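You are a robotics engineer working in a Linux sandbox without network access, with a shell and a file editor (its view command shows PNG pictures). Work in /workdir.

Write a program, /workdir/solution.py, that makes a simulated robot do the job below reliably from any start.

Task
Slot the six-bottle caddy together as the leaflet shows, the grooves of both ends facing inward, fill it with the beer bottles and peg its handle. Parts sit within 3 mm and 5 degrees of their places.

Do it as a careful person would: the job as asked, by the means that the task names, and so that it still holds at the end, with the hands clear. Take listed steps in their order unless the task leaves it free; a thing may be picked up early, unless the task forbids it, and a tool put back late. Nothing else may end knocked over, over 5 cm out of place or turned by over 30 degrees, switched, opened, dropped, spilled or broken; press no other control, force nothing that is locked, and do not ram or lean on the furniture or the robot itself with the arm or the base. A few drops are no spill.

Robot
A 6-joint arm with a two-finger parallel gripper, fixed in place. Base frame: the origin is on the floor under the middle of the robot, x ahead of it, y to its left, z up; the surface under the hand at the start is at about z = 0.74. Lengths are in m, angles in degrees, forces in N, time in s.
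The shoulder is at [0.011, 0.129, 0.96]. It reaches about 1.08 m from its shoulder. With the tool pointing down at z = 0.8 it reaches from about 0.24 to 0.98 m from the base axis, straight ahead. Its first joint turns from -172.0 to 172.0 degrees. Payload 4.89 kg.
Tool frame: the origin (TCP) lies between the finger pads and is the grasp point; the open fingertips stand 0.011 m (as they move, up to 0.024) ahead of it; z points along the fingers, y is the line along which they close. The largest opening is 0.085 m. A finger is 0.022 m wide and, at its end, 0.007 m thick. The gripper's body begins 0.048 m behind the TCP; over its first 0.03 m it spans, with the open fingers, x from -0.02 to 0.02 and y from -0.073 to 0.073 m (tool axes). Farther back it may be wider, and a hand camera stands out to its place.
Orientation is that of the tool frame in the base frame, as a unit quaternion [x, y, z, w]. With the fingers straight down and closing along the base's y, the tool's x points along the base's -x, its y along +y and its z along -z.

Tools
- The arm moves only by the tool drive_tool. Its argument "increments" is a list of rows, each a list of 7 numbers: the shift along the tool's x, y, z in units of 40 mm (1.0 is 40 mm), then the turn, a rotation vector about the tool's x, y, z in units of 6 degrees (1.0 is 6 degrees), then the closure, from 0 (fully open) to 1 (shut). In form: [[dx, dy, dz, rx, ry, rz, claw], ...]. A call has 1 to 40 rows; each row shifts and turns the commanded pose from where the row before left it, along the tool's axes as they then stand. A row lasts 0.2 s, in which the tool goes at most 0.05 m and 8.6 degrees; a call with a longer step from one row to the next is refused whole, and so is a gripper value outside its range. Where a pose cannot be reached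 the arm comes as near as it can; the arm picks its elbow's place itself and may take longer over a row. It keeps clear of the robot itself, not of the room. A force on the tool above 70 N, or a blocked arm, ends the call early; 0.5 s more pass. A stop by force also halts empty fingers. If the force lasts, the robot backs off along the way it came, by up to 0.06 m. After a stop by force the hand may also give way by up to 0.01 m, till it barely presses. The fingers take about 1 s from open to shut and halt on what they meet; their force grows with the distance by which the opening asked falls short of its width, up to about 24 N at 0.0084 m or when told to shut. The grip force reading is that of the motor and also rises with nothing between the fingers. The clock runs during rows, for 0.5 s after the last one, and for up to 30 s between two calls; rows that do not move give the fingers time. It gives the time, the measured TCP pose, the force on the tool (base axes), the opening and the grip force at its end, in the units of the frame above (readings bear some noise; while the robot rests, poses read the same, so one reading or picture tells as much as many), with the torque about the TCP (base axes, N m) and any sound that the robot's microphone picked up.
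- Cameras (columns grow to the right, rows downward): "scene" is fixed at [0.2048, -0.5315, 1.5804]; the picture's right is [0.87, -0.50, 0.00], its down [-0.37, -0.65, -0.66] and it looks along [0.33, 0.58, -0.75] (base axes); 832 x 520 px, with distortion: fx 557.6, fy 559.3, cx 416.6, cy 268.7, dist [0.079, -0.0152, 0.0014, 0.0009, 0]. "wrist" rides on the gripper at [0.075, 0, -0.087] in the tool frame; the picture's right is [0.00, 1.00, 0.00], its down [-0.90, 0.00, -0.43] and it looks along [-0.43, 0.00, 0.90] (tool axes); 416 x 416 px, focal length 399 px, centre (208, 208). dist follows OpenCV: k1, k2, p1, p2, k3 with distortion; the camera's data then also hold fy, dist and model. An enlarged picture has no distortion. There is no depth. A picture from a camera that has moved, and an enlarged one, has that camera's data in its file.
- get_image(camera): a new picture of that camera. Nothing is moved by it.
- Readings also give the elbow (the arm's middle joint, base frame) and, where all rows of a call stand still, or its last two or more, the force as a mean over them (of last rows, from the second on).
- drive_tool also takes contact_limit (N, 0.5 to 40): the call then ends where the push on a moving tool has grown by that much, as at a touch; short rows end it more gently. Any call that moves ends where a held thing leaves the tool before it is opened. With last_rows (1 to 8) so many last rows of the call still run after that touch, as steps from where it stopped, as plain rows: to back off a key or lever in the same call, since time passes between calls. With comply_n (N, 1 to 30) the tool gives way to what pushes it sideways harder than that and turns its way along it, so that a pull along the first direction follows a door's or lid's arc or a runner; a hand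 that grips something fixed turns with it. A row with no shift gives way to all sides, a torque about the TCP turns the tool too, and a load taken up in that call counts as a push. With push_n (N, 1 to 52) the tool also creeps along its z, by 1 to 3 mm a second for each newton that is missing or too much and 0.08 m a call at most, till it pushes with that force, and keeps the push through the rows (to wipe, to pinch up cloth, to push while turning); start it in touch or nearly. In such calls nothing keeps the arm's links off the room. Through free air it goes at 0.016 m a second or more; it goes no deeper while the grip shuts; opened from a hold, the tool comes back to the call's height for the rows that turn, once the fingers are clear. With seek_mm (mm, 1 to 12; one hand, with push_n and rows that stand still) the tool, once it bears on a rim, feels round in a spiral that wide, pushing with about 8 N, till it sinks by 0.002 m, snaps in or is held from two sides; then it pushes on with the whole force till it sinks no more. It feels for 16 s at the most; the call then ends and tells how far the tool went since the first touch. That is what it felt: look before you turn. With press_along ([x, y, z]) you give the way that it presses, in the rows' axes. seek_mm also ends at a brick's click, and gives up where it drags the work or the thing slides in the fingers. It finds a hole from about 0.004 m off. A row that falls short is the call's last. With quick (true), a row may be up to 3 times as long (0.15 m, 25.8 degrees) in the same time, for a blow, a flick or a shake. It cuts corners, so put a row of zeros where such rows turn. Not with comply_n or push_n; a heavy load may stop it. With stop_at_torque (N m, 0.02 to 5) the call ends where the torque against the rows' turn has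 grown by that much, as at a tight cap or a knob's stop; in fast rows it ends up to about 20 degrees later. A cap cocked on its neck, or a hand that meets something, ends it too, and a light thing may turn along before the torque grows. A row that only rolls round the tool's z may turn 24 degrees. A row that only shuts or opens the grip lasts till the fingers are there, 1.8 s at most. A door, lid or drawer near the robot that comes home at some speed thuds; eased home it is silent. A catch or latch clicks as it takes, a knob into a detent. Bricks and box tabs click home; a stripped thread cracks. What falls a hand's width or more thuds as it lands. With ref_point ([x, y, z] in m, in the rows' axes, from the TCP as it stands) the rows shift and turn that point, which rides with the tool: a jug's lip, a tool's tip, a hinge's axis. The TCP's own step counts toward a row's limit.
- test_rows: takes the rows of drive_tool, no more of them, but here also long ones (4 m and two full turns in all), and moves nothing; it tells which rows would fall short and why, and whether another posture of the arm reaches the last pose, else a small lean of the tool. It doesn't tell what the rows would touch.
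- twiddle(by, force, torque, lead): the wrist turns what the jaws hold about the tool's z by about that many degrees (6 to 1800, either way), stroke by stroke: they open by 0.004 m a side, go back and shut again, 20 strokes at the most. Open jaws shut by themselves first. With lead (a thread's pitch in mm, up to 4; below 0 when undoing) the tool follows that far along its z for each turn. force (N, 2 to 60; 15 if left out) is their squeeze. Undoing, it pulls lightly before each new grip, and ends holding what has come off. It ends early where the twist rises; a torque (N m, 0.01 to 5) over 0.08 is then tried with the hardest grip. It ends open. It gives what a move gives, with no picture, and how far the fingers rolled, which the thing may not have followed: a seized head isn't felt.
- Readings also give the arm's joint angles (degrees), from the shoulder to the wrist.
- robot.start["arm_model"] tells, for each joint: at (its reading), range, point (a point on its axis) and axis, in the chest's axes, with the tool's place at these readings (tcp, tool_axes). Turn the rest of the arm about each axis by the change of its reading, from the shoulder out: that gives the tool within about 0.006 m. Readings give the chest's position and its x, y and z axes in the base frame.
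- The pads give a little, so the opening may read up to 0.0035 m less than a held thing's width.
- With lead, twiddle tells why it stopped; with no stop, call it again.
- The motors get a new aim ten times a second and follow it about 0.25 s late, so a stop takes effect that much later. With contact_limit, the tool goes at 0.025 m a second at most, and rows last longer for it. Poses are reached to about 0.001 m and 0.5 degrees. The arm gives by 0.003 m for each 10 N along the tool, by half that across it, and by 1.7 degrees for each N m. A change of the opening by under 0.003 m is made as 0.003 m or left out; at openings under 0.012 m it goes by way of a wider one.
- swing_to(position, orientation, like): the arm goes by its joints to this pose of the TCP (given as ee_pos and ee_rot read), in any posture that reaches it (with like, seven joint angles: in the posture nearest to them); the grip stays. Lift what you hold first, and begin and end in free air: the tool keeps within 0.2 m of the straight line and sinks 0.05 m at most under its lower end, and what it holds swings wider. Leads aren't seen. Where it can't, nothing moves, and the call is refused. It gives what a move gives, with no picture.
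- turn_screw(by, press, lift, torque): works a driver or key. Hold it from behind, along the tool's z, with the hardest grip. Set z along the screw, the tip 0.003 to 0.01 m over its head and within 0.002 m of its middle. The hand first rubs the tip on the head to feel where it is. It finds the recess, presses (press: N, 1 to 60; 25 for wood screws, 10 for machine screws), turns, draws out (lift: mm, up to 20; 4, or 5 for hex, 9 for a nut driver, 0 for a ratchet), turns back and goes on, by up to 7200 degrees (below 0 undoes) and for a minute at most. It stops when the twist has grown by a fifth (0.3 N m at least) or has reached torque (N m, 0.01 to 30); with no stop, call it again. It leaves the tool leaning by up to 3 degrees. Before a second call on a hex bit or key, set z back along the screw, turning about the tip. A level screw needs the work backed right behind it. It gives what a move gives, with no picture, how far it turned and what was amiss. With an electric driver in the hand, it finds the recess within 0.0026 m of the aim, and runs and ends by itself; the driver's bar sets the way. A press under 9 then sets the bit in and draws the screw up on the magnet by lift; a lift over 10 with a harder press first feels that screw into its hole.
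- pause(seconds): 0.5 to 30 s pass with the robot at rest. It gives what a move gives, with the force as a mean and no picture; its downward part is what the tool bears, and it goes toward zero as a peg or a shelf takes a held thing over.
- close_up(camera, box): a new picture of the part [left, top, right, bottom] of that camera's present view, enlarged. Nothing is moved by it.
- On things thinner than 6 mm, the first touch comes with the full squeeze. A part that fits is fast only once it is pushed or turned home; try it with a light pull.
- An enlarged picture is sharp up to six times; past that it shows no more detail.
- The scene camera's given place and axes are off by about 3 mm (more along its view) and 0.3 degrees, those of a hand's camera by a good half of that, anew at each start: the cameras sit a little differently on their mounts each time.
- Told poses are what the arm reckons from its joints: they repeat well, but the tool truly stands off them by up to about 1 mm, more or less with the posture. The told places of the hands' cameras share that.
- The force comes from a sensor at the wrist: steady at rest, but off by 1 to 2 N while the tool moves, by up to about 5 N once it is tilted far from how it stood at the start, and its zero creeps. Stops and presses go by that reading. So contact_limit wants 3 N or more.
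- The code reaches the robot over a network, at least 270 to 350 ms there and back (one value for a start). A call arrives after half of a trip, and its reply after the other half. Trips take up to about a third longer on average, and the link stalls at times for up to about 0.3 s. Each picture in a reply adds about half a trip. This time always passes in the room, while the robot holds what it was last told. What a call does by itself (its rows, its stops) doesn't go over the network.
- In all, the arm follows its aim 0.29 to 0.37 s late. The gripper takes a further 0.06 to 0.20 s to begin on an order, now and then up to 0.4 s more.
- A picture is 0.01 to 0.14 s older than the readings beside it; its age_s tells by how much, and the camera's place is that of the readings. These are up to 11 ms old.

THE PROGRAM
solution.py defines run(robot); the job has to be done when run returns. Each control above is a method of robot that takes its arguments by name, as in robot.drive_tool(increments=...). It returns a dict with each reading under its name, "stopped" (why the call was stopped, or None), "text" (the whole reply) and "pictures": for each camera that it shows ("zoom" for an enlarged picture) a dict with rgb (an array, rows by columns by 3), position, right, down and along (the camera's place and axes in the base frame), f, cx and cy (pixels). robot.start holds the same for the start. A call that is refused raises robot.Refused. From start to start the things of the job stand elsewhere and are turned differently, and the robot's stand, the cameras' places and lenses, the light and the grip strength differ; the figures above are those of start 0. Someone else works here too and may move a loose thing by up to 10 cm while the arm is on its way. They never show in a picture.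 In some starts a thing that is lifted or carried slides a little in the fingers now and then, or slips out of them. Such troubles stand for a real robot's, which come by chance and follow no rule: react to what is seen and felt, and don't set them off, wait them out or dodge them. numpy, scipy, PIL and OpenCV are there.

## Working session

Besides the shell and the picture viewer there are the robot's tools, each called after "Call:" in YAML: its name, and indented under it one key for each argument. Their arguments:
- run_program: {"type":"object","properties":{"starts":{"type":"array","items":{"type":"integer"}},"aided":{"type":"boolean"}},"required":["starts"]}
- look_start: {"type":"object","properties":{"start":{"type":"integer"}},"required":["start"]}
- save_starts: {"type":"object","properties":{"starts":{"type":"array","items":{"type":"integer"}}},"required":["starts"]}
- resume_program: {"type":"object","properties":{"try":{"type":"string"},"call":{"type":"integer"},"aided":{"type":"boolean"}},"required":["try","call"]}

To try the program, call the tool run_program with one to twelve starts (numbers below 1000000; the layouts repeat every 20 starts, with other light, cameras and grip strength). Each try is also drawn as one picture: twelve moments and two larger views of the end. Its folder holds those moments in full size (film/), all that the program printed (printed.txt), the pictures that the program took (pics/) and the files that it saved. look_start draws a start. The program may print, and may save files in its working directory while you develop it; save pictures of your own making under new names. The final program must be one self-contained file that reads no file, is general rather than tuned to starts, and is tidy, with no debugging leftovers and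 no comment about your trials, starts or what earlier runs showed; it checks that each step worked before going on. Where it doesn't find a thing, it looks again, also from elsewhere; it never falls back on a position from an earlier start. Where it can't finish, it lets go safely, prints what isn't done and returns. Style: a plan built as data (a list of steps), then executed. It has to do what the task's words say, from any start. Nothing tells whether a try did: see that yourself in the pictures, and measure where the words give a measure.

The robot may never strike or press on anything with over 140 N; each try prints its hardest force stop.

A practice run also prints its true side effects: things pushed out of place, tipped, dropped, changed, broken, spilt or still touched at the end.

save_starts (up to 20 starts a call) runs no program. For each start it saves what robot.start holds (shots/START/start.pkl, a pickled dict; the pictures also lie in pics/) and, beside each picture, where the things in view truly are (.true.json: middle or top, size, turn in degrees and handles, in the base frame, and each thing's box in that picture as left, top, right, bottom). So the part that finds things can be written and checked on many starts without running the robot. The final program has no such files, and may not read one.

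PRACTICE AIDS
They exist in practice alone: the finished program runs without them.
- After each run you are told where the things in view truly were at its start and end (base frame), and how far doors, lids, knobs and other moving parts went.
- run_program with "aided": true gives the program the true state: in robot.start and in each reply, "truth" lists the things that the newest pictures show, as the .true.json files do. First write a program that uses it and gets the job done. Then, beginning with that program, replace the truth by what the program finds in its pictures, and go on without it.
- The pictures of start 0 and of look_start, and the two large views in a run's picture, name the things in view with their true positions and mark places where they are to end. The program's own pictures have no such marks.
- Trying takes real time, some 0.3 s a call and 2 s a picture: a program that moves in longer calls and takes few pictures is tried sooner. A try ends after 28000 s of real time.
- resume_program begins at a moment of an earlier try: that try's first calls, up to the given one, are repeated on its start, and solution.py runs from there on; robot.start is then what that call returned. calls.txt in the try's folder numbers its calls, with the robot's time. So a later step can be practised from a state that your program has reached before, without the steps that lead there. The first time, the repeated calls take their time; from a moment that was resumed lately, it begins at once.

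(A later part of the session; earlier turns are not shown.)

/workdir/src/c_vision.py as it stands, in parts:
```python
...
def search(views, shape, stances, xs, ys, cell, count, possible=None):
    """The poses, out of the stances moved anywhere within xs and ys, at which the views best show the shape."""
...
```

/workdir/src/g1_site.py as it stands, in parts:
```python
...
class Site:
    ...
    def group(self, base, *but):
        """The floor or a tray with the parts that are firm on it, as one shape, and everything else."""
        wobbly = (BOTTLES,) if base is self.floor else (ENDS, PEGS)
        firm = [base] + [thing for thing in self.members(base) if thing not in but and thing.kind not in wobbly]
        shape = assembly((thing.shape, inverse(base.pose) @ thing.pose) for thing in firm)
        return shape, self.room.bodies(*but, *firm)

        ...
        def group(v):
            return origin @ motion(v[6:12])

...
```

```bash
cd /workdir; for s in 189 197; do echo == $s; awk '/^TROUBLE 6[0-9][0-9]/,/^STEP 20/' runs/055_start$s/log.txt | cut -c1-150 | grep -v '^  fit' ; done; echo == 196; awk '/^STEP 19/,/^TROUBLE/' runs/055_start196/log.txt | cut -c1-150 | grep -v '^  fit' | tail -24
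```

```text
== 189
TROUBLE 670 Trouble('the handle and the ends do not sit in their places')
   d673 t1323 r1 [ 755.1  157.5 1211.8] F [-1.3  0.1 -0.6] M [-0.01  0.   -0.03] w26.0    
   d674 t1327 r12 [ 719.7  156.5 1210.9] F [ 0.   0.1 -0.1] M [ 0.    0.01 -0.02] w26.0    
   d676 t1333 r24 [ 721.2  218.8 1211. ] F [-0.7 -0.1 -0.8] M [-0.02 -0.   -0.01] w26.0    
   d678 t1341 r34 [ 755.9  156.8 1212.4] F [-0.9  0.  -0.3] M [-0.03  0.02 -0.02] w26.0    
  handle [675, 677, 679] [-1.52  0.61  0.24  0.06 -0.    0.03] [0.7  0.65 0.69] [ 0.01 -0.26]
   d680 t1352 r38 [ 740.   251.6 1185.8] F [-0.3  0.1  1. ] M [-0.02 -0.01 -0.01] w26.0    
   d681 t1355 r9 [740.5 252.5 999.5] F [ 0.2 -0.2  0.6] M [-0.01  0.01 -0.  ] w26.0    
   d684 t1359 r2 [739.2 252.8 998.5] F [-0.1  0.8  0.8] M [ 0.01  0.01 -0.01] w26.0    
   d686 t1362 r9 [739.4 252.7 953.7] F [-0.2  0.2  0.5] M [-0.    0.03 -0.02] w26.0 {'contact_limit': 6}   
   d688 t1365 r1 [739.8 252.5 953.5] F [ 1.7 -0.1  0.2] M [-0.01 -0.27  0.06] w15.2    
  advance 0.0 -> 0.7
  holes [-0.3  -0.27] [[-0.68  0.41  0.24]]
   d693 t1372 r4 [739.5 253.4 953.5] F [ 0.4 -0.4  0.8] M [-0.05 -0.22  0.05] w15.2    
  align 693 [0.21 0.67 0.2 ]
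   d694 t1373 r1 [739.5 253.4 953.4] F [-0.7 -0.3 -0.2] M [ 0.01 -0.    0.  ] w26.0    
   d695 t1375 r6 [740.2 253.7 998.1] F [-0.9 -0.1 -0.2] M [ 0.02  0.01 -0.03] w26.0    
   d696 t1383 r37 [ 719.1  158.1 1211.7] F [-0.6  0.2 -0.3] M [ 0.01  0.02 -0.02] w26.0    
   d698 t1390 r23 [ 719.   219.1 1211. ] F [-0.7  0.1  0.5] M [ 0.01 -0.01 -0.03] w26.0    
   d700 t1398 r33 [ 755.5  157.7 1211.7] F [-0.7  0.4 -0.2] M [-0.    0.02 -0.02] w26.0    
  handle [697, 699, 701] [-1.59  0.26  0.66  0.09 -0.   -0.05] [0.9  0.7  0.76] [ 0.03 -0.32]
  holes [0.5  0.17] [-1.26  0.38 -0.05  0.09  0.08 -0.06]
STEP 20 peg call 703 real 1552 cpu 144
== 197
TROUBLE 681 Trouble('the handle and the ends do not sit in their places')
   d684 t1372 r1 [ 662.8  160.5 1211.2] F [-0.7  0.1  0.7] M [ 0.04  0.04 -0.  ] w26.1    
   d685 t1376 r13 [ 625.8  160.5 1211.5] F [-0.1 -0.3  0.6] M [0.05 0.03 0.  ] w26.1    
   d687 t1382 r24 [ 626.5  223.3 1211.8] F [ 0.  -0.4  0.2] M [0.04 0.02 0.  ] w26.1    
   d689 t1391 r34 [ 661.8  160.6 1212. ] F [-0.7  0.2  0.3] M [0.03 0.04 0.01] w26.1    
  handle [686, 688, 690] [-1.75  0.99  0.31  0.2  -0.    0.08] [0.95 0.93 0.72] [-0.86 -0.05]
   d691 t1402 r38 [ 638.6  255.2 1159.1] F [0.  0.1 0.5] M [ 0.02  0.04 -0.  ] w26.1    
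   d692 t1404 r8 [639.4 256.4 998.9] F [-0.5 -0.3  0.6] M [0.05 0.03 0.01] w26.1    
   d695 t1408 r2 [639.6 256.4 999.1] F [-0.3  0.   0.4] M [0.03 0.03 0.01] w26.1    
   d697 t1412 r10 [637.4 256.5 953.7] F [-0.1 -0.2  0.5] M [0.04 0.03 0.01] w26.1 {'contact_limit': 6}   
   d699 t1414 r1 [637.9 256.5 954.1] F [2.1 0.3 1.3] M [ 0.1  -0.34  0.1 ] w15.1    
  advance 0.0 -> 0.3
  holes [-0.69 -0.55] [[-0.3   0.99 -0.02]]
   d704 t1421 r4 [638.5 256.7 953.9] F [ 1.1 -0.1  0.8] M [ 0.02 -0.16  0.03] w15.1    
  align 704 [-0.23  0.15 -0.44]
   d705 t1422 r1 [638.5 256.7 953.9] F [-0.2 -0.5  0.5] M [0.04 0.03 0.  ] w26.1    
   d706 t1425 r6 [638.6 256.7 998.8] F [-0.2 -0.1 -0.3] M [ 0.05  0.04 -0.02] w26.1    
   d707 t1433 r37 [ 625.5  161.  1211.5] F [-0.3 -0.1  0.6] M [0.03 0.03 0.01] w26.1    
   d709 t1439 r24 [ 624.5  222.7 1211.9] F [-0.1 -0.4  0.4] M [ 0.03  0.04 -0.01] w26.1    
   d711 t1448 r34 [ 661.1  161.3 1211.3] F [-0.1 -0.3  0.3] M [ 0.04  0.04 -0.  ] w26.1    
  handle [708, 710, 712] [-1.19 -0.19  0.67  0.08  0.   -0.19] [0.96 0.9  0.9 ] [-0.48  0.17]
  holes [-0.54 -0.34] [-1.49  0.02  0.03  0.08  0.01 -0.21]
TROUBLE 714 Trouble('the handle and the ends do not sit in their places')
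   d717 t1456 r1 [ 661.1  161.3 1211.3] F [-0.1 -0.1  0.2] M [0.04 0.03 0.  ] w26.1    
   d718 t1459 r13 [ 625.2  160.6 1212.2] F [ 0.  -0.2  0.2] M [0.03 0.03 0.01] w26.1    
   d720 t1466 r24 [ 625.9  222.6 1211.9] F [ 0.1 -0.9 -0.2] M [ 0.04  0.03 -0.01] w26.1    
   d722 t1474 r34 [ 660.6  161.1 1211.8] F [-0.8 -0.1  0.4] M [ 0.03  0.03 -0.01] w26.1    
  handle [719, 721, 723] [-1.67  0.31  0.32  0.18 -0.    0.01] [0.96 0.93 0.74] [-0.81  0.12]
   d724 t1485 r38 [ 638.9  255.7 1158. ] F [-0.2 -0.8  0.6] M [0.03 0.03 0.01] w26.1    
   d725 t1488 r8 [639.2 256.1 998.6] F [-0.1  0.1  0.6] M [0.02 0.02 0.02] w26.1    
   d728 t1492 r2 [639.2 256.1 998.8] F [-0.2  0.1  0.3] M [0.02 0.04 0.01] w26.1    
   d730 t1496 r10 [638.6 255.9 954. ] F [ 0.  -0.3  0.3] M [0.03 0.03 0.  ] w26.1 {'contact_limit': 6}   
   d732 t1498 r1 [638.7 255.9 954. ] F [ 0.  -0.2  0.2] M [0.03 0.03 0.01] w14.8    
  advance 0.0 -> 0.1
  holes [-0.83 -0.61] [[-0.06  0.43  0.49]]
  align 736 [-0.06  0.43  0.49]
   d737 t1505 r1 [638.6 255.9 954. ] F [-0.1 -0.1  0.2] M [0.03 0.03 0.02] w26.1    
   d738 t1507 r6 [638.8 255.8 999. ] F [-0.4 -0.3 -0.4] M [ 0.03  0.03 -0.01] w26.1    
   d739 t1515 r37 [ 625.5  161.1 1211.3] F [-0.6  0.3  0.1] M [ 0.02  0.04 -0.01] w26.1    
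   d741 t1522 r24 [ 626.7  223.7 1211.2] F [-0.5 -0.5  0.2] M [ 0.02  0.02 -0.  ] w26.1    
   d743 t1530 r34 [ 661.3  160.7 1211.3] F [-0.4  0.   0.5] M [ 0.02  0.03 -0.  ] w26.1    
  handle [740, 742, 744] [-1.26  1.07  0.52  0.12 -0.    0.  ] [0.96 0.92 0.79] [-0.6   0.04]
  holes [-0.5  -0.78] [-1.35  0.94 -0.05  0.11  0.03  0.04]
STEP 20 peg call 746 real 1623 cpu 164
== 196
  holes [-4.55  5.23] [[ 0.51 -0.43  0.98]]
   d650 t1312 r4 [713.5 248.7 953.7] F [-1.8 -0.4  8. ] M [-0.08  0.23 -0.01] w14.9    
   d651 t1314 r4 [713.6 248.8 953.7] F [-2.6  0.   8.3] M [-0.07  0.31 -0.02] w14.9    
   d652 t1316 r4 [713.7 248.8 953.6] F [-1.9 -0.5  9.9] M [-0.1   0.3  -0.05] w14.9    
  align 652 [0.07 0.14 0.99]
   d653 t1321 r19 [714.1 248.4 953.7] F [-1.8 -0.5  9.3] M [-0.15  0.26 -0.13] w14.9    
  holes [-4.84  3.14] [[-0.94  0.06  0.99]]
   d656 t1326 r4 [714.2 249.7 953.7] F [-1.5 -0.9 11.6] M [-0.18  0.16 -0.14] w14.9    
   d657 t1328 r4 [714.1 249.9 953.7] F [-1.2 -1.2 11.8] M [-0.16  0.14 -0.09] w14.9    
  align 657 [0.49 0.02 1.04]
   d658 t1332 r19 [714.2 249.5 953.5] F [-1.4 -1.  12. ] M [ 0.12  0.14 -0.04] w14.9    
  holes [-3.74  3.66] [[ 0.72 -0.09  1.04]]
   d661 t1337 r4 [714.2 248.5 953.3] F [-0.2 -1.3 13.5] M [ 0.06 -0.05 -0.03] w14.9    
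   d662 t1339 r4 [714.1 248.9 953.3] F [ 0.1 -0.6 15.2] M [ 0.04  0.01 -0.02] w14.9    
  align 662 [0.13 0.2  0.92]
   d663 t1343 r18 [713.9 249.5 953.2] F [ 0.8 -0.5 13.5] M [ 0.1  -0.09 -0.  ] w14.9    
   d664 t1346 r1 [713.8 249.6 953.4] F [-0.2  0.3 -0.8] M [-0.03 -0.   -0.01] w25.9    
   d665 t1348 r6 [713.8 249.4 990.6] F [-0.5 -0.2 -0.8] M [-0.04  0.   -0.02] w25.9    
   d666 t1356 r38 [ 692.1  153.6 1211.9] F [-0.1 -0.1 -0.9] M [-0.01  0.02 -0.02] w25.9    
   d668 t1363 r23 [ 693.1  216.2 1210.9] F [-0.3 -0.6 -0.3] M [-0.03  0.   -0.01] w25.9    
   d670 t1371 r33 [ 728.1  153.7 1211.5] F [-0.7 -0.2 -0.5] M [-0.03  0.03 -0.01] w25.9    
  handle [667, 669, 671] [-3.69  0.38  0.49  0.05 -0.    0.21] [0.57 0.85 0.68] [-7.8   0.04]
  holes [-7.12  0.46] [-3.21  0.43  0.01  0.05 -0.04  0.24]
TROUBLE 673 Trouble('the handle and the ends do not sit in their places')
```

```bash
cd /workdir; awk '/^STEP 19/,/^END/' runs/055_start192/log.txt | cut -c1-260 | tail -62 | sed 's/sup .*//'
```

```text
  choose [ 727.11 -191.71  788.28] grip [0] roll 1
   d709 t1353 r37 [ 727.5 -192.8  846.5] F [-0.3 -1.  -0.5] M [-0.   -0.02 -0.03] w26.0    
  fit [710, 711] [ 0.87  1.62  0.48  0.   -0.01  0.04] 
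  fit [712] [ 0.61 -1.26  0.01  0.    0.   -0.  ] 
   d713 t1357 r9 [ 728.6 -192.3  801.3] F [ 0.  -1.4 -0.8] M [-0.01 -0.02  0.  ] w26.0 {'contact_limit': 6}   
  fit [714] [-0.38 -0.   -0.07  0.    0.   -0.  ] 
   d715 t1359 r1 [ 728.6 -192.3  801.4] F [-0.1 -1.2 -0.8] M [-0.   -0.02 -0.01] w12.7    
   d716 t1361 r7 [ 728.6 -192.1  827.1] F [ 0.1 -0.8 -1.6] M [-0.   -0.04 -0.02] w12.7    
   d718 t1367 r22 [ 722.1  -76.9 1036.9] F [ 0.  -0.7 -0.4] M [ 0.   -0.02 -0.01] w12.7    
  fit [719, 720] [ 0.27 -0.19  0.14 -0.01  0.   -0.02] [ 0.05 -0.03  0.   -0.    0.14 -0.09] [-0.03 -0.04 -0.01  0.03 -0.2   0.01] [-0.17  0.18  0.04 -0.02 -0.03  0.  ] 
  rehold 719 show [-0.14  0.19  0.42]
  fit [719, 720] [ 0.01 -0.03  0.21 -0.01  0.01 -0.  ] [ 0.04 -0.02  0.    0.   -0.01 -0.05] [-0.01  0.   -0.    0.01  0.01  0.01] [-0.01  0.01 -0.   -0.02  0.04 -0.  ] 
   d721 t1372 r4 [ 722.4  -78.1 1020.6] F [-0.4 -0.1 -0.9] M [-0.   -0.   -0.02] w12.7    
  fit [722, 723] [ 0.    0.12  0.24 -0.   -0.01  0.  ] [ 0.05 -0.07  0.    0.01  0.06 -0.08] [-0.02 -0.03 -0.    0.03 -0.17  0.01] [ 0.39  0.04 -0.02 -0.   -0.02 -0.05] [-0.02  0.12 -0.01  0.    0.05  0.  ] 
   d724 t1377 r6 [ 722.7  -77.9 1007.3] F [-0.7 -0.1 -0.5] M [-0.01 -0.   -0.02] w12.7    
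  align 724 [ 0.22 -0.14 -0.54]
   d725 t1378 r2 [ 722.8  -78.1 1002.6] F [-0.7 -0.9  4.2] M [-0.03  0.11 -0.01] w12.7    
  feel [0] level 15.5 left 15.3 miss [ 0.23 -0.44 15.26] felt [0. 0. 0. 0. 0. 0.]
   d726 t1379 r2 [ 722.6  -78.1 1004.7] F [ 0.6 -0.6 -1. ] M [-0.   -0.02 -0.02] w12.7    
  fit [727, 728] [ 0.26  0.17  0.19  0.   -0.04 -0.01] [ 0.03 -0.06  0.    0.01  0.05 -0.07] [-0.01 -0.01 -0.    0.02 -0.12  0.01] [-2.31 -0.21 -0.06  0.   -0.02  0.05] [ 0.    0.11  0.01 -0.01  0.02 -0.  ] 
   d729 t1384 r5 [ 721.8  -75.  1008.1] F [-0.1 -0.7 -0.7] M [ 0.01 -0.02 -0.03] w12.7    
   d730 t1385 r4 [ 721.4  -76.3 1007.8] F [ 0.2 -0.7 -1. ] M [ 0.01 -0.01 -0.03] w12.7    
   d731 t1387 r4 [ 721.4  -76.3 1007.7] F [-0.4 -0.6 -0.6] M [-0.01 -0.01 -0.03] w12.7    
   d732 t1389 r4 [ 721.4  -76.1 1007.7] F [ 0.2 -1.1 -0.9] M [-0.01 -0.04 -0.02] w12.7    
   d733 t1390 r4 [ 722.2  -75.8 1007.9] F [ 0.4 -1.3 -0.5] M [-0.01 -0.01 -0.02] w12.7    
  align 733 [ 0.34 -0.33  0.15]
   d734 t1392 r2 [722.4 -75.7 999.5] F [ 0.1 -0.6  0.1] M [-0.03 -0.03 -0.01] w12.7    
   d735 t1393 r2 [722.2 -75.6 993. ] F [ 0.2 -0.3 -0.1] M [-0.01 -0.03 -0.01] w12.7    
  feel [] level 15.5 left 5.8 miss [ 0.5  -0.12  5.75] felt [-0.39  0.16 -0.    0.    0.   -0.06]
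   d736 t1396 r8 [722.2 -76.  986.9] F [-0.4 -0.6  0.9] M [-0.01 -0.11 -0.01] w12.7 {'contact_limit': 12} stopped in row 8: the force on the tool changed by as much a {'stopped in row 8': "the force on the tool changed by as much as was asked; the commanded po
  advance 0.0 -> -0.3
   d737 t1397 r1 [722.2 -76.  986.9] F [-0.8 -0.8 -0.3] M [-0.   -0.02 -0.02] w27.6    
   d738 t1399 r6 [ 721.7  -75.4 1032. ] F [ 0.2 -0.7 -1.7] M [ 0.   -0.01 -0.02] w27.6    
  fit [739, 740] [-0.86 -0.08  0.29 -0.    0.    0.06] [-0.04 -0.06 -0.01  0.   -0.09 -0.04] [-0.01  0.01 -0.    0.01 -0.18  0.  ] [-0.28 -0.63  0.01  0.   -0.   -0.  ] 
  placed [-0.03 -1.07  0.01  0.   -0.   -0.  ] floor [700.71  36.9  758.91  -0.     0.   -79.72]
STEP 21 peg call 740 real 1634 cpu 146
  choose [ 627.92 -192.87  789.09] grip [0] roll -3
   d741 t1406 r18 [ 629.1 -193.7  846.5] F [-0.8 -0.6 -1.2] M [-0.01 -0.02 -0.02] w27.6    
  fit [742, 743] [-0.3  -0.29  0.1  -0.   -0.   -0.  ] 
  fit [744] [ 0.97 -1.14  0.01  0.    0.   -0.  ] 
   d745 t1410 r10 [ 629.2 -194.4  801.1] F [-0.4 -1.3  0. ] M [-0.   -0.   -0.02] w27.6 {'contact_limit': 6}   
  fit [746] [-0.19  0.03 -0.03  0.    0.    0.  ] 
   d747 t1413 r1 [ 629.2 -194.4  801.3] F [-0.3 -1.2  0. ] M [-0.02 -0.01 -0.03] w12.7    
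   d748 t1415 r7 [ 628.9 -194.4  827.3] F [ 0.  -0.5 -1.2] M [ 0.01 -0.01 -0.03] w12.7    
   d750 t1422 r24 [ 680.6  154.5 1050.1] F [-0.8 -0.7 -0.9] M [ 0.   -0.02 -0.02] w12.7    
  fit [751, 752] [ 0.03 -0.25  0.19 -0.01  0.01 -0.02] [ 0.03 -0.05 -0.01 -0.01  0.38 -0.03] [-0.09  0.05 -0.01  0.   -0.06  0.06] [-0.13  0.35  0.08  0.03 -0.13  0.  ] 
  rehold 751 show [-0.34  0.42  1.36]
  fit [751, 752] [ 0.02 -0.06  0.24 -0.01  0.01 -0.02] [ 0.   -0.04 -0.   -0.01  0.04 -0.02] [-0.06  0.02 -0.01  0.    0.02  0.04] [ 0.03 -0.    0.02  0.01  0.05  0.  ] 
   d753 t1426 r4 [ 679.7  154.  1019.4] F [-0.2 -1.2 -0.3] M [-0.02 -0.02 -0.02] w12.7    
  fit [754, 755] [-0.12  0.38  0.04  0.01  0.01  0.06] [ 0.04 -0.04 -0.01 -0.01  0.37 -0.03] [-0.01  0.06 -0.01  0.01 -0.01  0.04] [ 0.17 -0.18  0.03 -0.    0.01 -0.07] [ 0.   -0.05  0.    0.02  0.09  0.  ] 
   d756 t1431 r6 [ 679.9  153.7 1007.5] F [ 0.1 -0.2 -0.8] M [ 0.   -0.01 -0.03] w12.7    
  align 756 [-0.   -0.04  0.08]
   d757 t1432 r2 [679.5 154.  999. ] F [-0.2 -0.5 -0.2] M [-0.01 -0.02 -0.  ] w12.7    
   d758 t1434 r2 [679.7 153.9 993.2] F [ 0.1 -0.6  0.1] M [-0.01 -0.02 -0.03] w12.7    
  feel [] level 15.5 left 6.3 miss [-0.17  0.18  6.28] felt [0. 0. 0. 0. 0. 0.]
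   d759 t1436 r8 [680.2 154.2 987.2] F [-0.6 -0.2  0.2] M [ 0.   -0.03 -0.02] w12.7 {'contact_limit': 12} stopped in row 8: the force on the tool changed by as much a {'stopped in row 8': "the force on the tool changed by as much as was asked; the commanded po
  advance 0.0 -> 0.3
   d760 t1438 r1 [680.2 154.2 987.2] F [-0.5  0.5 -1.1] M [ 0.   -0.02 -0.02] w27.6    
   d761 t1440 r6 [ 679.2  153.8 1031.8] F [ 0.2 -0.9 -0.9] M [ 0.   -0.02 -0.04] w27.6    
  fit [762, 763] [-0.19  0.01 -0.05 -0.01 -0.02 -0.05] [ 0.03 -0.05 -0.01 -0.01  0.34 -0.02] [ 0.02  0.   -0.01  0.02  0.04  0.02] [-0.07 -0.47  0.04 -0.    0.   -0.  ] 
  placed [ 0.36 -0.03  0.04 -0.    0.   -0.  ] floor [700.75  37.16 758.57  -0.02  -0.01 -79.76]
END call 763 real 1681 cpu 153
```

```bash
cd /workdir; awk '/^STEP 19/,/^STEP 20/' runs/055_start192/log.txt | cut -c1-300 | grep -v '^   d' | tail -14; cat dev/show.py; cat dev/lib.py | head -40
```

```text
  fit [687, 688] [ 0.4  -0.05 -0.12  0.03 -0.02  0.05] [ 0.08 -0.01  0.01 -0.02  0.02 -0.03] [-0.03  0.02 -0.01  0.02 -0.22 -0.01] [ 0.26  0.25  0.16 -0.01  0.11 -0.01] sup [0.92 0.96 0.94 0.86 0.   0.9  0.97 0.94] [106 366 163 145   0 281  87 134] 0.5s
  holes [-0.23  4.66] [[-0.02  0.36  1.24]]
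  align 691 [0.26 0.2  1.04]
  fit [693, 694] [-0.31 -0.15 -0.11  0.02  0.   -0.02] [ 0.13  0.08 -0.   -0.03  0.08 -0.  ] [-0.01  0.   -0.    0.01 -0.07 -0.  ] [-0.12  0.14  0.08 -0.01 -0.83  0.02] sup [0.9  0.96 0.95 0.84 0.   0.94 0.97 0.94] [108 371 189 144   0 282  90 136] 0.8s
  holes [-3.86  4.03] [[-0.24 -0.18  0.59]]
  align 694 [-0.24 -0.18  0.59]
  fit [696, 697] [ 0.01 -0.22 -0.09  0.02  0.    0.  ] [-0.    0.01 -0.01 -0.02 -0.01 -0.  ] [-0.02  0.01 -0.    0.01 -0.17  0.01] [-0.13  0.13  0.07 -0.   -0.79  0.06] sup [0.93 0.96 0.94 0.89 0.   0.93 0.97 0.94] [106 371 194 145   0 282  94 136] 0.7s
  holes [-3.84  3.62] [[-0.25 -0.2   0.22]]
  align 697 [-0.25 -0.2   0.22]
  handle [702, 704, 706] [-0.54  0.1   1.4  -0.24  0.    0.02] [0.97 0.93 0.83] [-0.3   3.16]
  fit [707, 708] [-0.15  0.06  0.14  0.02 -0.02 -0.02] [-0.01 -0.    0.   -0.02 -0.06 -0.03] [-0.02  0.02  0.    0.01  0.02  0.01] [-0.2  -0.11 -0.1   0.   -0.12 -0.02] sup [0.69 0.97 0.94 0.88 0.82 0.93 0.91 0.96] [286 366  62 198 107 282 123 158] 1.0s
  fit [707, 708] [-0.16  0.08  0.14  0.02 -0.02 -0.02] [-0.   -0.    0.   -0.02 -0.07 -0.04] [-0.01  0.02  0.    0.01  0.02  0.01] [-0.21 -0.12 -0.1   0.   -0.12 -0.02] sup [0.7  0.97 0.94 0.88 0.84 0.93 0.91 0.96] [286 366  62 198 107 282 123 158] 1.2s
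  holes [-0.13  2.7 ] [-0.74 -0.   -0.1  -0.24 -0.12 -0.  ]
STEP 20 peg call 708 real 1568 cpu 139
# usage: show.py run n [n ...]: pictures with the last fit that used them
import sys,pickle,glob,cv2,numpy as np
run=glob.glob(f'/workdir/runs/{sys.argv[1]}*')[0]; want=[int(a) for a in sys.argv[2:]]
f=open(run+'/fits.pkl','rb'); last={}
while True:
    try: recs=pickle.load(f)
    except Exception: break
    for n in {n for n,_ in recs}: last[n]=[p for m,p in recs if m==n]
order=[int(l) for l in open(run+'/order.txt')]; files=dict(zip(order[::-1],sorted(glob.glob(run+'/pics/*.png'),key=lambda f:int(f.split('/')[-1].split('_')[0]))[::-1]))
ims=[]; k=1.5 if len(want)<=4 else 1
for n in want:
    im=cv2.imread(files[n]); im=cv2.resize(im,None,fx=k,fy=k,interpolation=cv2.INTER_CUBIC)
    for P,c in zip(last.get(n,[]),[(0,255,0),(255,255,0),(255,0,255)]*9):
        for p in P: cv2.circle(im,(int((p[0]*k-.5)*16),int((p[1]*k-.5)*16)),12,c,-1,cv2.LINE_AA,4)
    cv2.putText(im,str(n),(4,16),0,.5,(0,255,255)); s=416*k/im.shape[0] if im.shape[0]==im.shape[1] else 416*k*1.3/im.shape[1]; im=cv2.resize(im,None,fx=s,fy=s,interpolation=cv2.INTER_AREA); cv=np.zeros((int(416*k)+1,int(416*k*1.3)+2,3),np.uint8); cv[:im.shape[0],:im.shape[1]]=im; ims.append(cv)
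c=2 if len(want)<=4 else 3
c=min(c,len(ims))
while len(ims)%c: ims.append(np.zeros_like(ims[0]))
cv2.imwrite('/workdir/view/p.png',np.vstack([np.hstack(ims[i:i+c]) for i in range(0,len(ims),c)]))
import glob,pickle,sys,time,json
exec(''.join(open(f).read() for f in sorted(glob.glob('/workdir/src/[a-h]*.py'))))
np.set_printoptions(precision=2,suppress=True,linewidth=170)
def toolpose(r):
    T=np.eye(4); T[:3,:3]=Rotation.from_quat(r['ee_rot']).as_matrix(); T[:3,3]=np.array(r['ee_pos'])*1000; return T
def draw(view,bodies,k=2,blockers=()):
    im=cv2.resize(view.rgb,None,fx=k,fy=k,interpolation=cv2.INTER_CUBIC)
    for shape,T in bodies:
        px=visible_edges(view,shape,T,list(blockers))[1]
        for p in px: cv2.circle(im,(int((p[0]*k-.5)*16),int((p[1]*k-.5)*16)),12,(0,255,0),-1,cv2.LINE_AA,4)
    return im
def write(n,im): cv2.imwrite('/workdir/view/'+n+'.png',np.ascontiguousarray(im[...,::-1]))
def grid(ims,c):
    ims=list(ims)
    while len(ims)%c: ims.append(np.zeros_like(ims[0]))
    return np.vstack([np.hstack(ims[i:i+c]) for i in range(0,len(ims),c)])
def _setstate(s,d): s.__dict__.update(d); s.tone=cv2.GaussianBlur(np.sqrt(s.rgb.astype(np.float32)+8),(0,0),0.7); s.layers=[s.tone]; s.unexplained=np.ones(s.rgb.shape[:2],np.float32)
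View.__setstate__=_setstate
def load(path):
    class U(pickle.Unpickler):
        def persistent_load(s,k): return None if k=='robot' else globals()[k]
    return U(open(path,'rb')).load()
def pictures(run):
    R=glob.glob(f'/workdir/runs/{run}*')[0]
    order=[int(l) for l in open(R+'/order.txt')]
    return dict(zip(order[::-1],sorted(glob.glob(R+'/pics/*.png'),key=lambda f:int(f.split('/')[-1].split('_')[0]))[::-1]))
def getview(path,fix=None):
    d=json.load(open(path[:-4]+'.json')); d['rgb']=cv2.imread(path)[...,::-1].copy(); v=View(d)
    if fix is not None: v.camera=v.told@fix
    return v
```

```bash
cd /workdir; python3 dev/show.py 055_start192 702 704 706 708; cp view/p.png view/q.png;  python3 dev/show.py 055_start192 722 723 727 728
```

```text
(no output)
```

View /workdir/view/q.png

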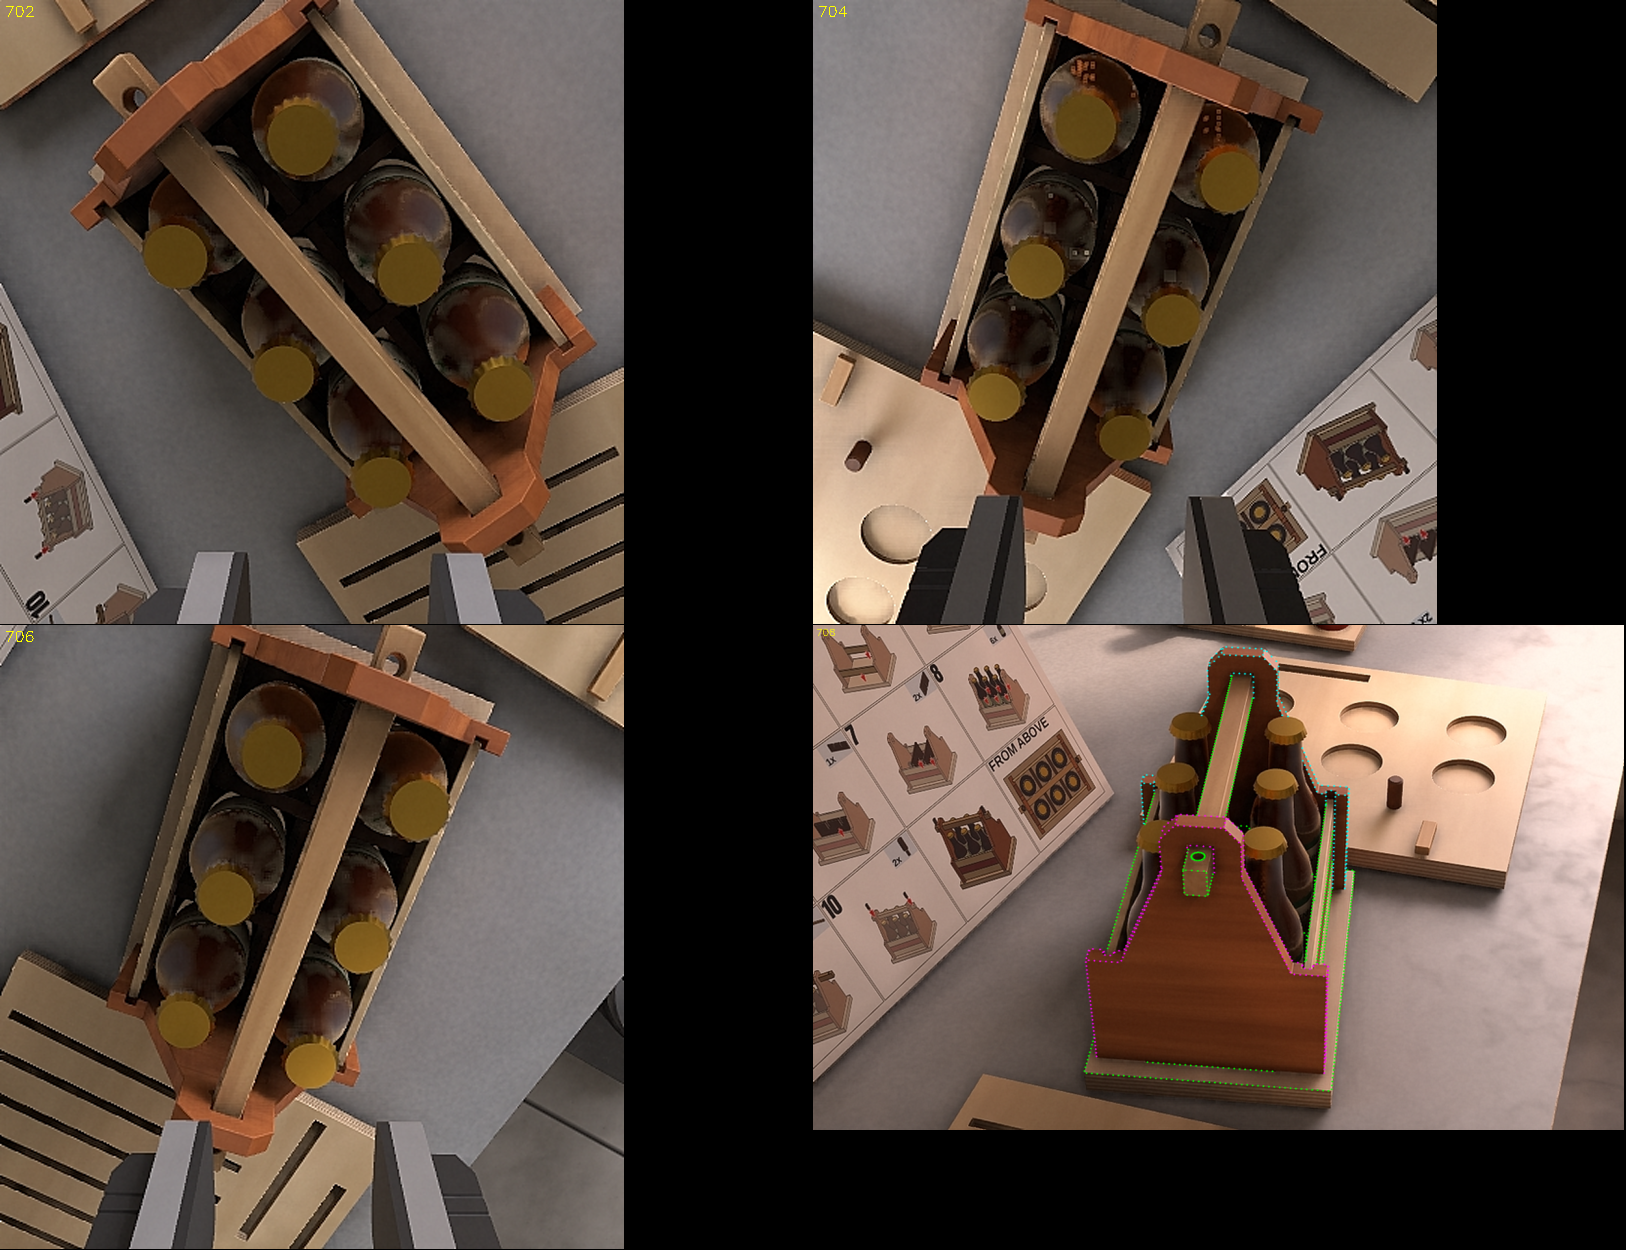

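View /workdir/view/p.png

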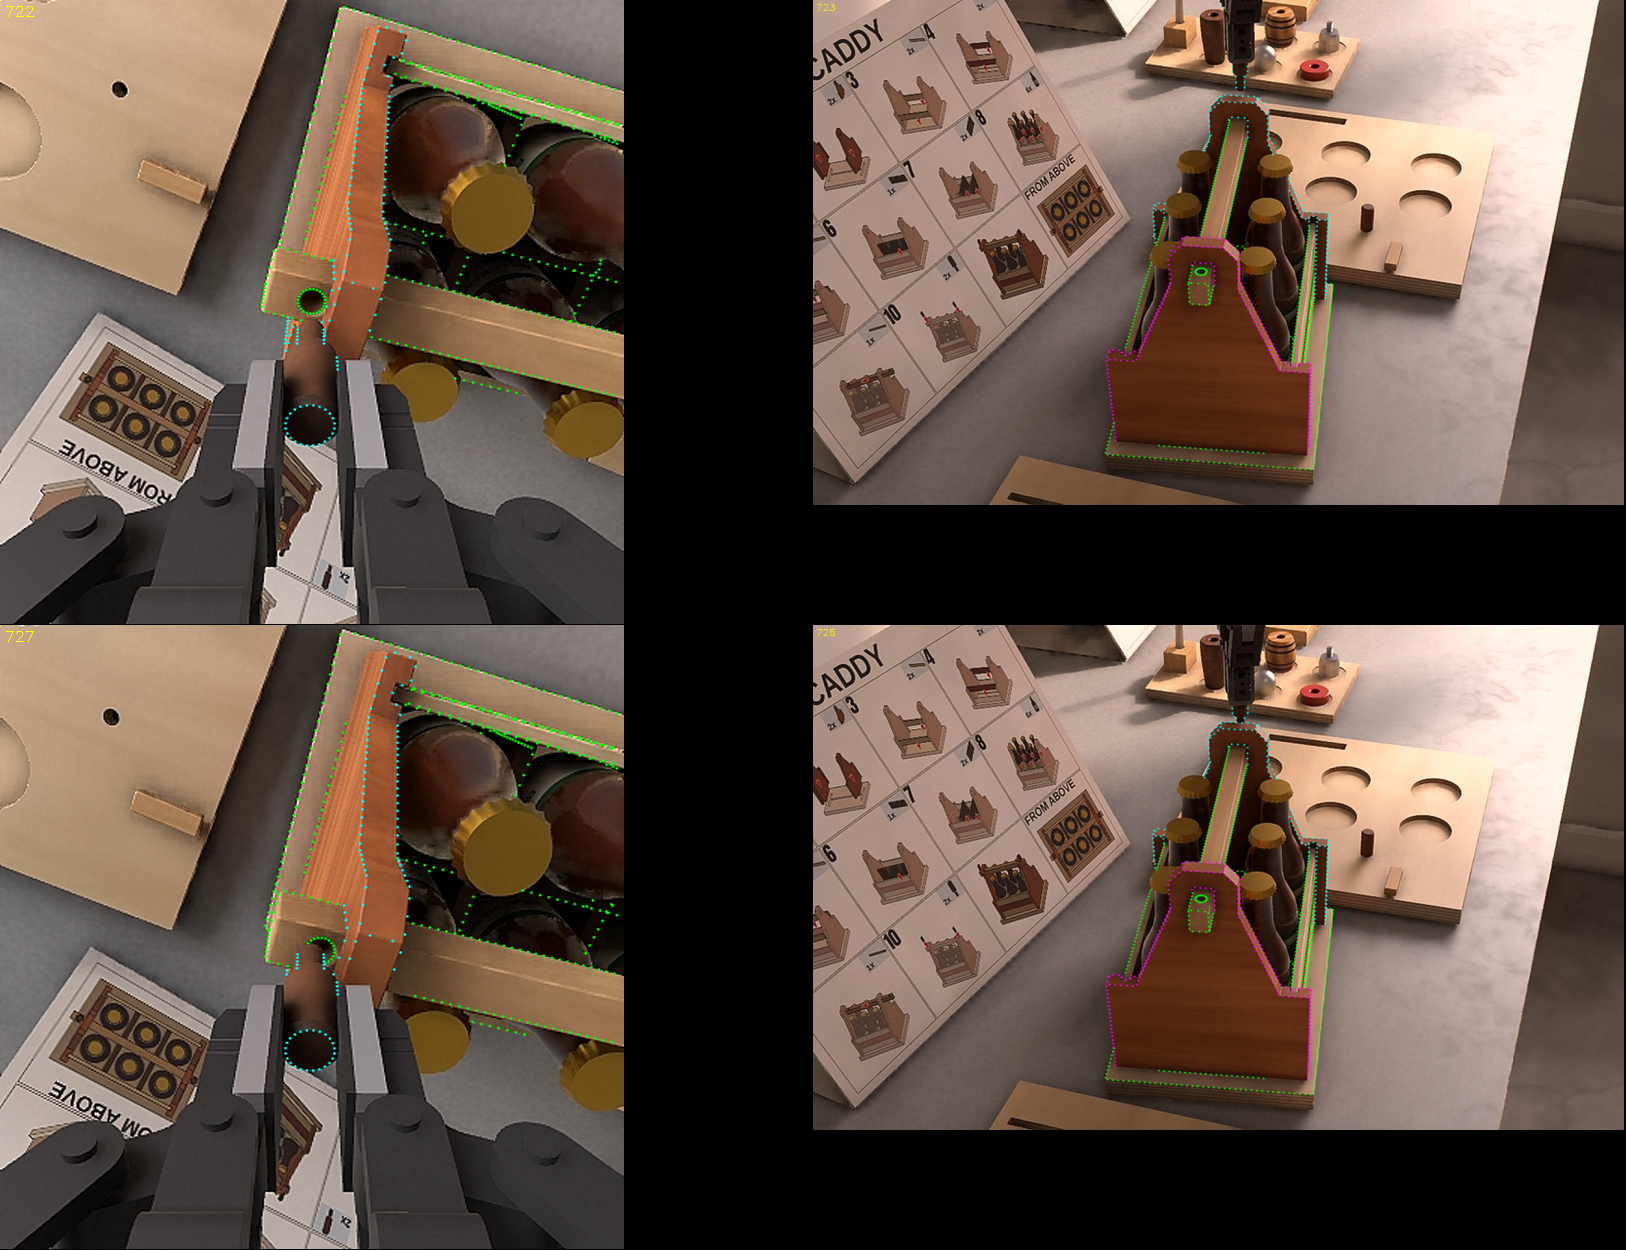

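```bash
cd /workdir; for r in runs/055_*; do echo "== ${r: -3}"; awk '/^STEP 19/,/^STEP 20/' $r/log.txt | awk '/advance 0.0/{p=1} /^  handle/{p=0} p||/^  holes/' | grep -v '^  fit\|advance\|align' | python3 -c "
import sys,re
out=[]
for l in sys.stdin:
    if l.startswith('   d'):
        b=re.findall(r'\[(.*?)\]',l); n=re.search(r' r(\d+)',l).group(1)
        if float(b[0].split()[2])<960 and ' w1' in l: out.append(f\"r{n}:z{b[0].split()[2]}/F{b[1].split()[2]}\")
    else: out.append('\n  '+re.sub(r' +',' ',l.strip())[:48])
print(' '.join(out))"; done
```

```text
== 187

  holes [-1.28 -0.4 ] [[ 0.94 -0.63 0.94]] r4:z953.8/F0.6 r4:z954./F0.6 
  holes [-0.39 0.32] [-0.99 0.04 0.06 0.26 -0. -0.
== 188

  holes [ 0.04 -0.44] [[ 0.26 -0.41 1.28]] r4:z954.7/F2.7 r4:z954.7/F4.3 r4:z954.7/F4.5 r4:z954.7/F5.3 
  holes [-0.43 0.17] [-1.51 -0.11 -0.08 -0.01 0.01 
  holes [ 0.21 -0.26] [[-0.96 0.38 0.27]] r4:z953.9/F2.5 
  holes [-0.03 1.26] [-0.1 -0.51 -0.09 -0.04 -0.01
== 189

  holes [0.33 7.88] [[0.62 0.27 1.85]] r4:z954.7/F0.4 r4:z954.6/F2.3 r20:z954.8/F2.6 
  holes [-0.13 0.09] [[ 0.29 -0.43 0.95]] r4:z954.7/F4. r4:z954.7/F4.9 
  holes [0.51 0.11] [-1.14 0.42 -0.01 0.1 0.05 -0. 
  holes [-0.3 -0.27] [[-0.68 0.41 0.24]] r4:z953.5/F0.8 
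  holes [0.5 0.17] [-1.26 0.38 -0.05 0.09 0.08 -0.
== 190

  holes [5.7 7.99] [[0.56 0.53 1.18]] r4:z954.3/F-0.9 r20:z954.7/F-1.2 
  holes [-4.81 -0.35] [[ 0.14 -0.08 0.78]] r19:z954.6/F-1.5 
  holes [-1.27 -0.06] [[-0.17 0.05 0.56]] 
  holes [-0.13 -0.06] [-0.29 -0.07 -0.08 0.18 0.01
== 191

  holes [7.25 8.16] [[-0.17 0.41 1.98]] r4:z954.6/F3.2 r4:z954.4/F7. r4:z954.1/F9.1 r4:z954.1/F11.3 r4:z954.1/F12.7 r4:z954.1/F12.9 r21:z953.9/F12.7 
  holes [-0.17 6.71] [[-0.76 0.58 -0.53]] r4:z953.7/F12.8 r4:z953.5/F14.9 r4:z953.7/F14.5 r20:z953.5/F15. 
  holes [0.89 6.91] [[ 1.21 -0.36 0.69]] r4:z953.4/F17.4 r4:z953.4/F15.2 r4:z953.3/F17.2 r20:z953.1/F14.8 
  holes [-0.6 3.77] [[-0.38 -0.71 -1.11]] r4:z952.9/F15.1 r18:z952.9/F15.5 
  holes [-0.14 3.13] [[-0.28 0.65 0.32]] r18:z952.9/F15.1 
  holes [-0.13 2.82] [-0.26 -0.36 -0.04 -0.06 -0.0
== 192

  holes [0.04 7.54] [[-1.27 -0.56 1.36]] r4:z954.6/F2.5 r4:z954.8/F3.7 r4:z955./F4.4 r4:z954.9/F6.2 r4:z954.7/F4.8 r20:z954.5/F5.3 
  holes [-6.6 5.53] [[0.29 0.24 0.14]] r4:z954.5/F5.6 r20:z954.4/F4.6 
  holes [-0.23 4.66] [[-0.02 0.36 1.24]] r4:z954.5/F7.2 r4:z954.4/F7.8 r19:z954.3/F8.1 
  holes [-3.86 4.03] [[-0.24 -0.18 0.59]] r19:z954.3/F7.9 
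  holes [-3.84 3.62] [[-0.25 -0.2 0.22]] r18:z953.8/F7.9 
  holes [-0.13 2.7 ] [-0.74 -0. -0.1 -0.24 -0.12 -
== 193

  holes [-0.47 -0.78] [[-0.17 0.29 1.11]] r4:z953.4/F1. 
  holes [-0.12 -0.34] [ 0.15 -0.68 -0.02 0.13 -0.0
== 194

  holes [1.16 5.32] [[-0.43 -0.17 0.58]] r19:z955.5/F0.3 
  holes [ 1.02 -0.58] [[-0.4 0.2 0.54]] 
  holes [0.73 0.22] [-0.99 0.3 -0.01 -0.06 -0. 0.1
== 195

  holes [2.49 0.52] [[-0.18 -0.32 1.9 ]] r4:z953.5/F2.5 
  holes [-0.06 -0.12] [-1.83 -0.2 0.01 -0.13 0.06  
  holes [-0.09 -0.32] [[ 0.28 -0.1 -0.07]] 
  holes [-0.02 -0.09] [ 0.93 -0.42 -0.03 -0.19 0.0
== 196

  holes [0.3 7.96] [[-0.1 0.27 1.37]] r4:z953.8/F2.2 r4:z953.7/F3.9 r4:z953.7/F4.3 r20:z953.8/F3.4 
  holes [-1.28 5.52] [[-0.72 -0.58 0.93]] r4:z953.6/F5.6 r19:z953.6/F5.7 
  holes [-4.55 5.23] [[ 0.51 -0.43 0.98]] r4:z953.7/F8. r4:z953.7/F8.3 r4:z953.6/F9.9 r19:z953.7/F9.3 
  holes [-4.84 3.14] [[-0.94 0.06 0.99]] r4:z953.7/F11.6 r4:z953.7/F11.8 r19:z953.5/F12. 
  holes [-3.74 3.66] [[ 0.72 -0.09 1.04]] r4:z953.3/F13.5 r4:z953.3/F15.2 r18:z953.2/F13.5 
  holes [-7.12 0.46] [-3.21 0.43 0.01 0.05 -0.04 0 
  holes [-6.23 -0.5 ] [[-2.46 -0.44 0.53]] r4:z954.1/F1.9 r20:z954./F1.2 
  holes [ 0.48 -0.16] [[0.41 0.07 0.52]] 
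  holes [0.25 0.79] [-0.92 0.46 0.06 0.06 0.01 0.1
== 197

  holes [-0.22 8.08] [[-0.59 -0.21 0.33]] r4:z954.8/F-0.1 r4:z955.6/F0.8 r21:z955.1/F0.3 
  holes [-4.85 -0.7 ] [[ 0.93 -0.24 0.55]] r4:z954.9/F1.9 r4:z954.6/F3.1 r19:z954.6/F3.2 
  holes [-1.66 -0.43] [[ 0.74 -0.53 0.98]] r4:z954.9/F3.6 
  holes [-0.68 -0.62] [-1.54 0.96 -0.02 -0.02 0.01 
  holes [-0.69 -0.55] [[-0.3 0.99 -0.02]] r4:z953.9/F0.8 
  holes [-0.54 -0.34] [-1.49 0.02 0.03 0.08 0.01 - 
  holes [-0.83 -0.61] [[-0.06 0.43 0.49]] 
  holes [-0.5 -0.78] [-1.35 0.94 -0.05 0.11 0.03 0
== 198

  holes [ 0.49 -0.47] [[-0.44 0.72 0.5 ]] 
  holes [-0.25 -0.47] [-0.59 -0.47 -0.1 -0.11 -0.0
```

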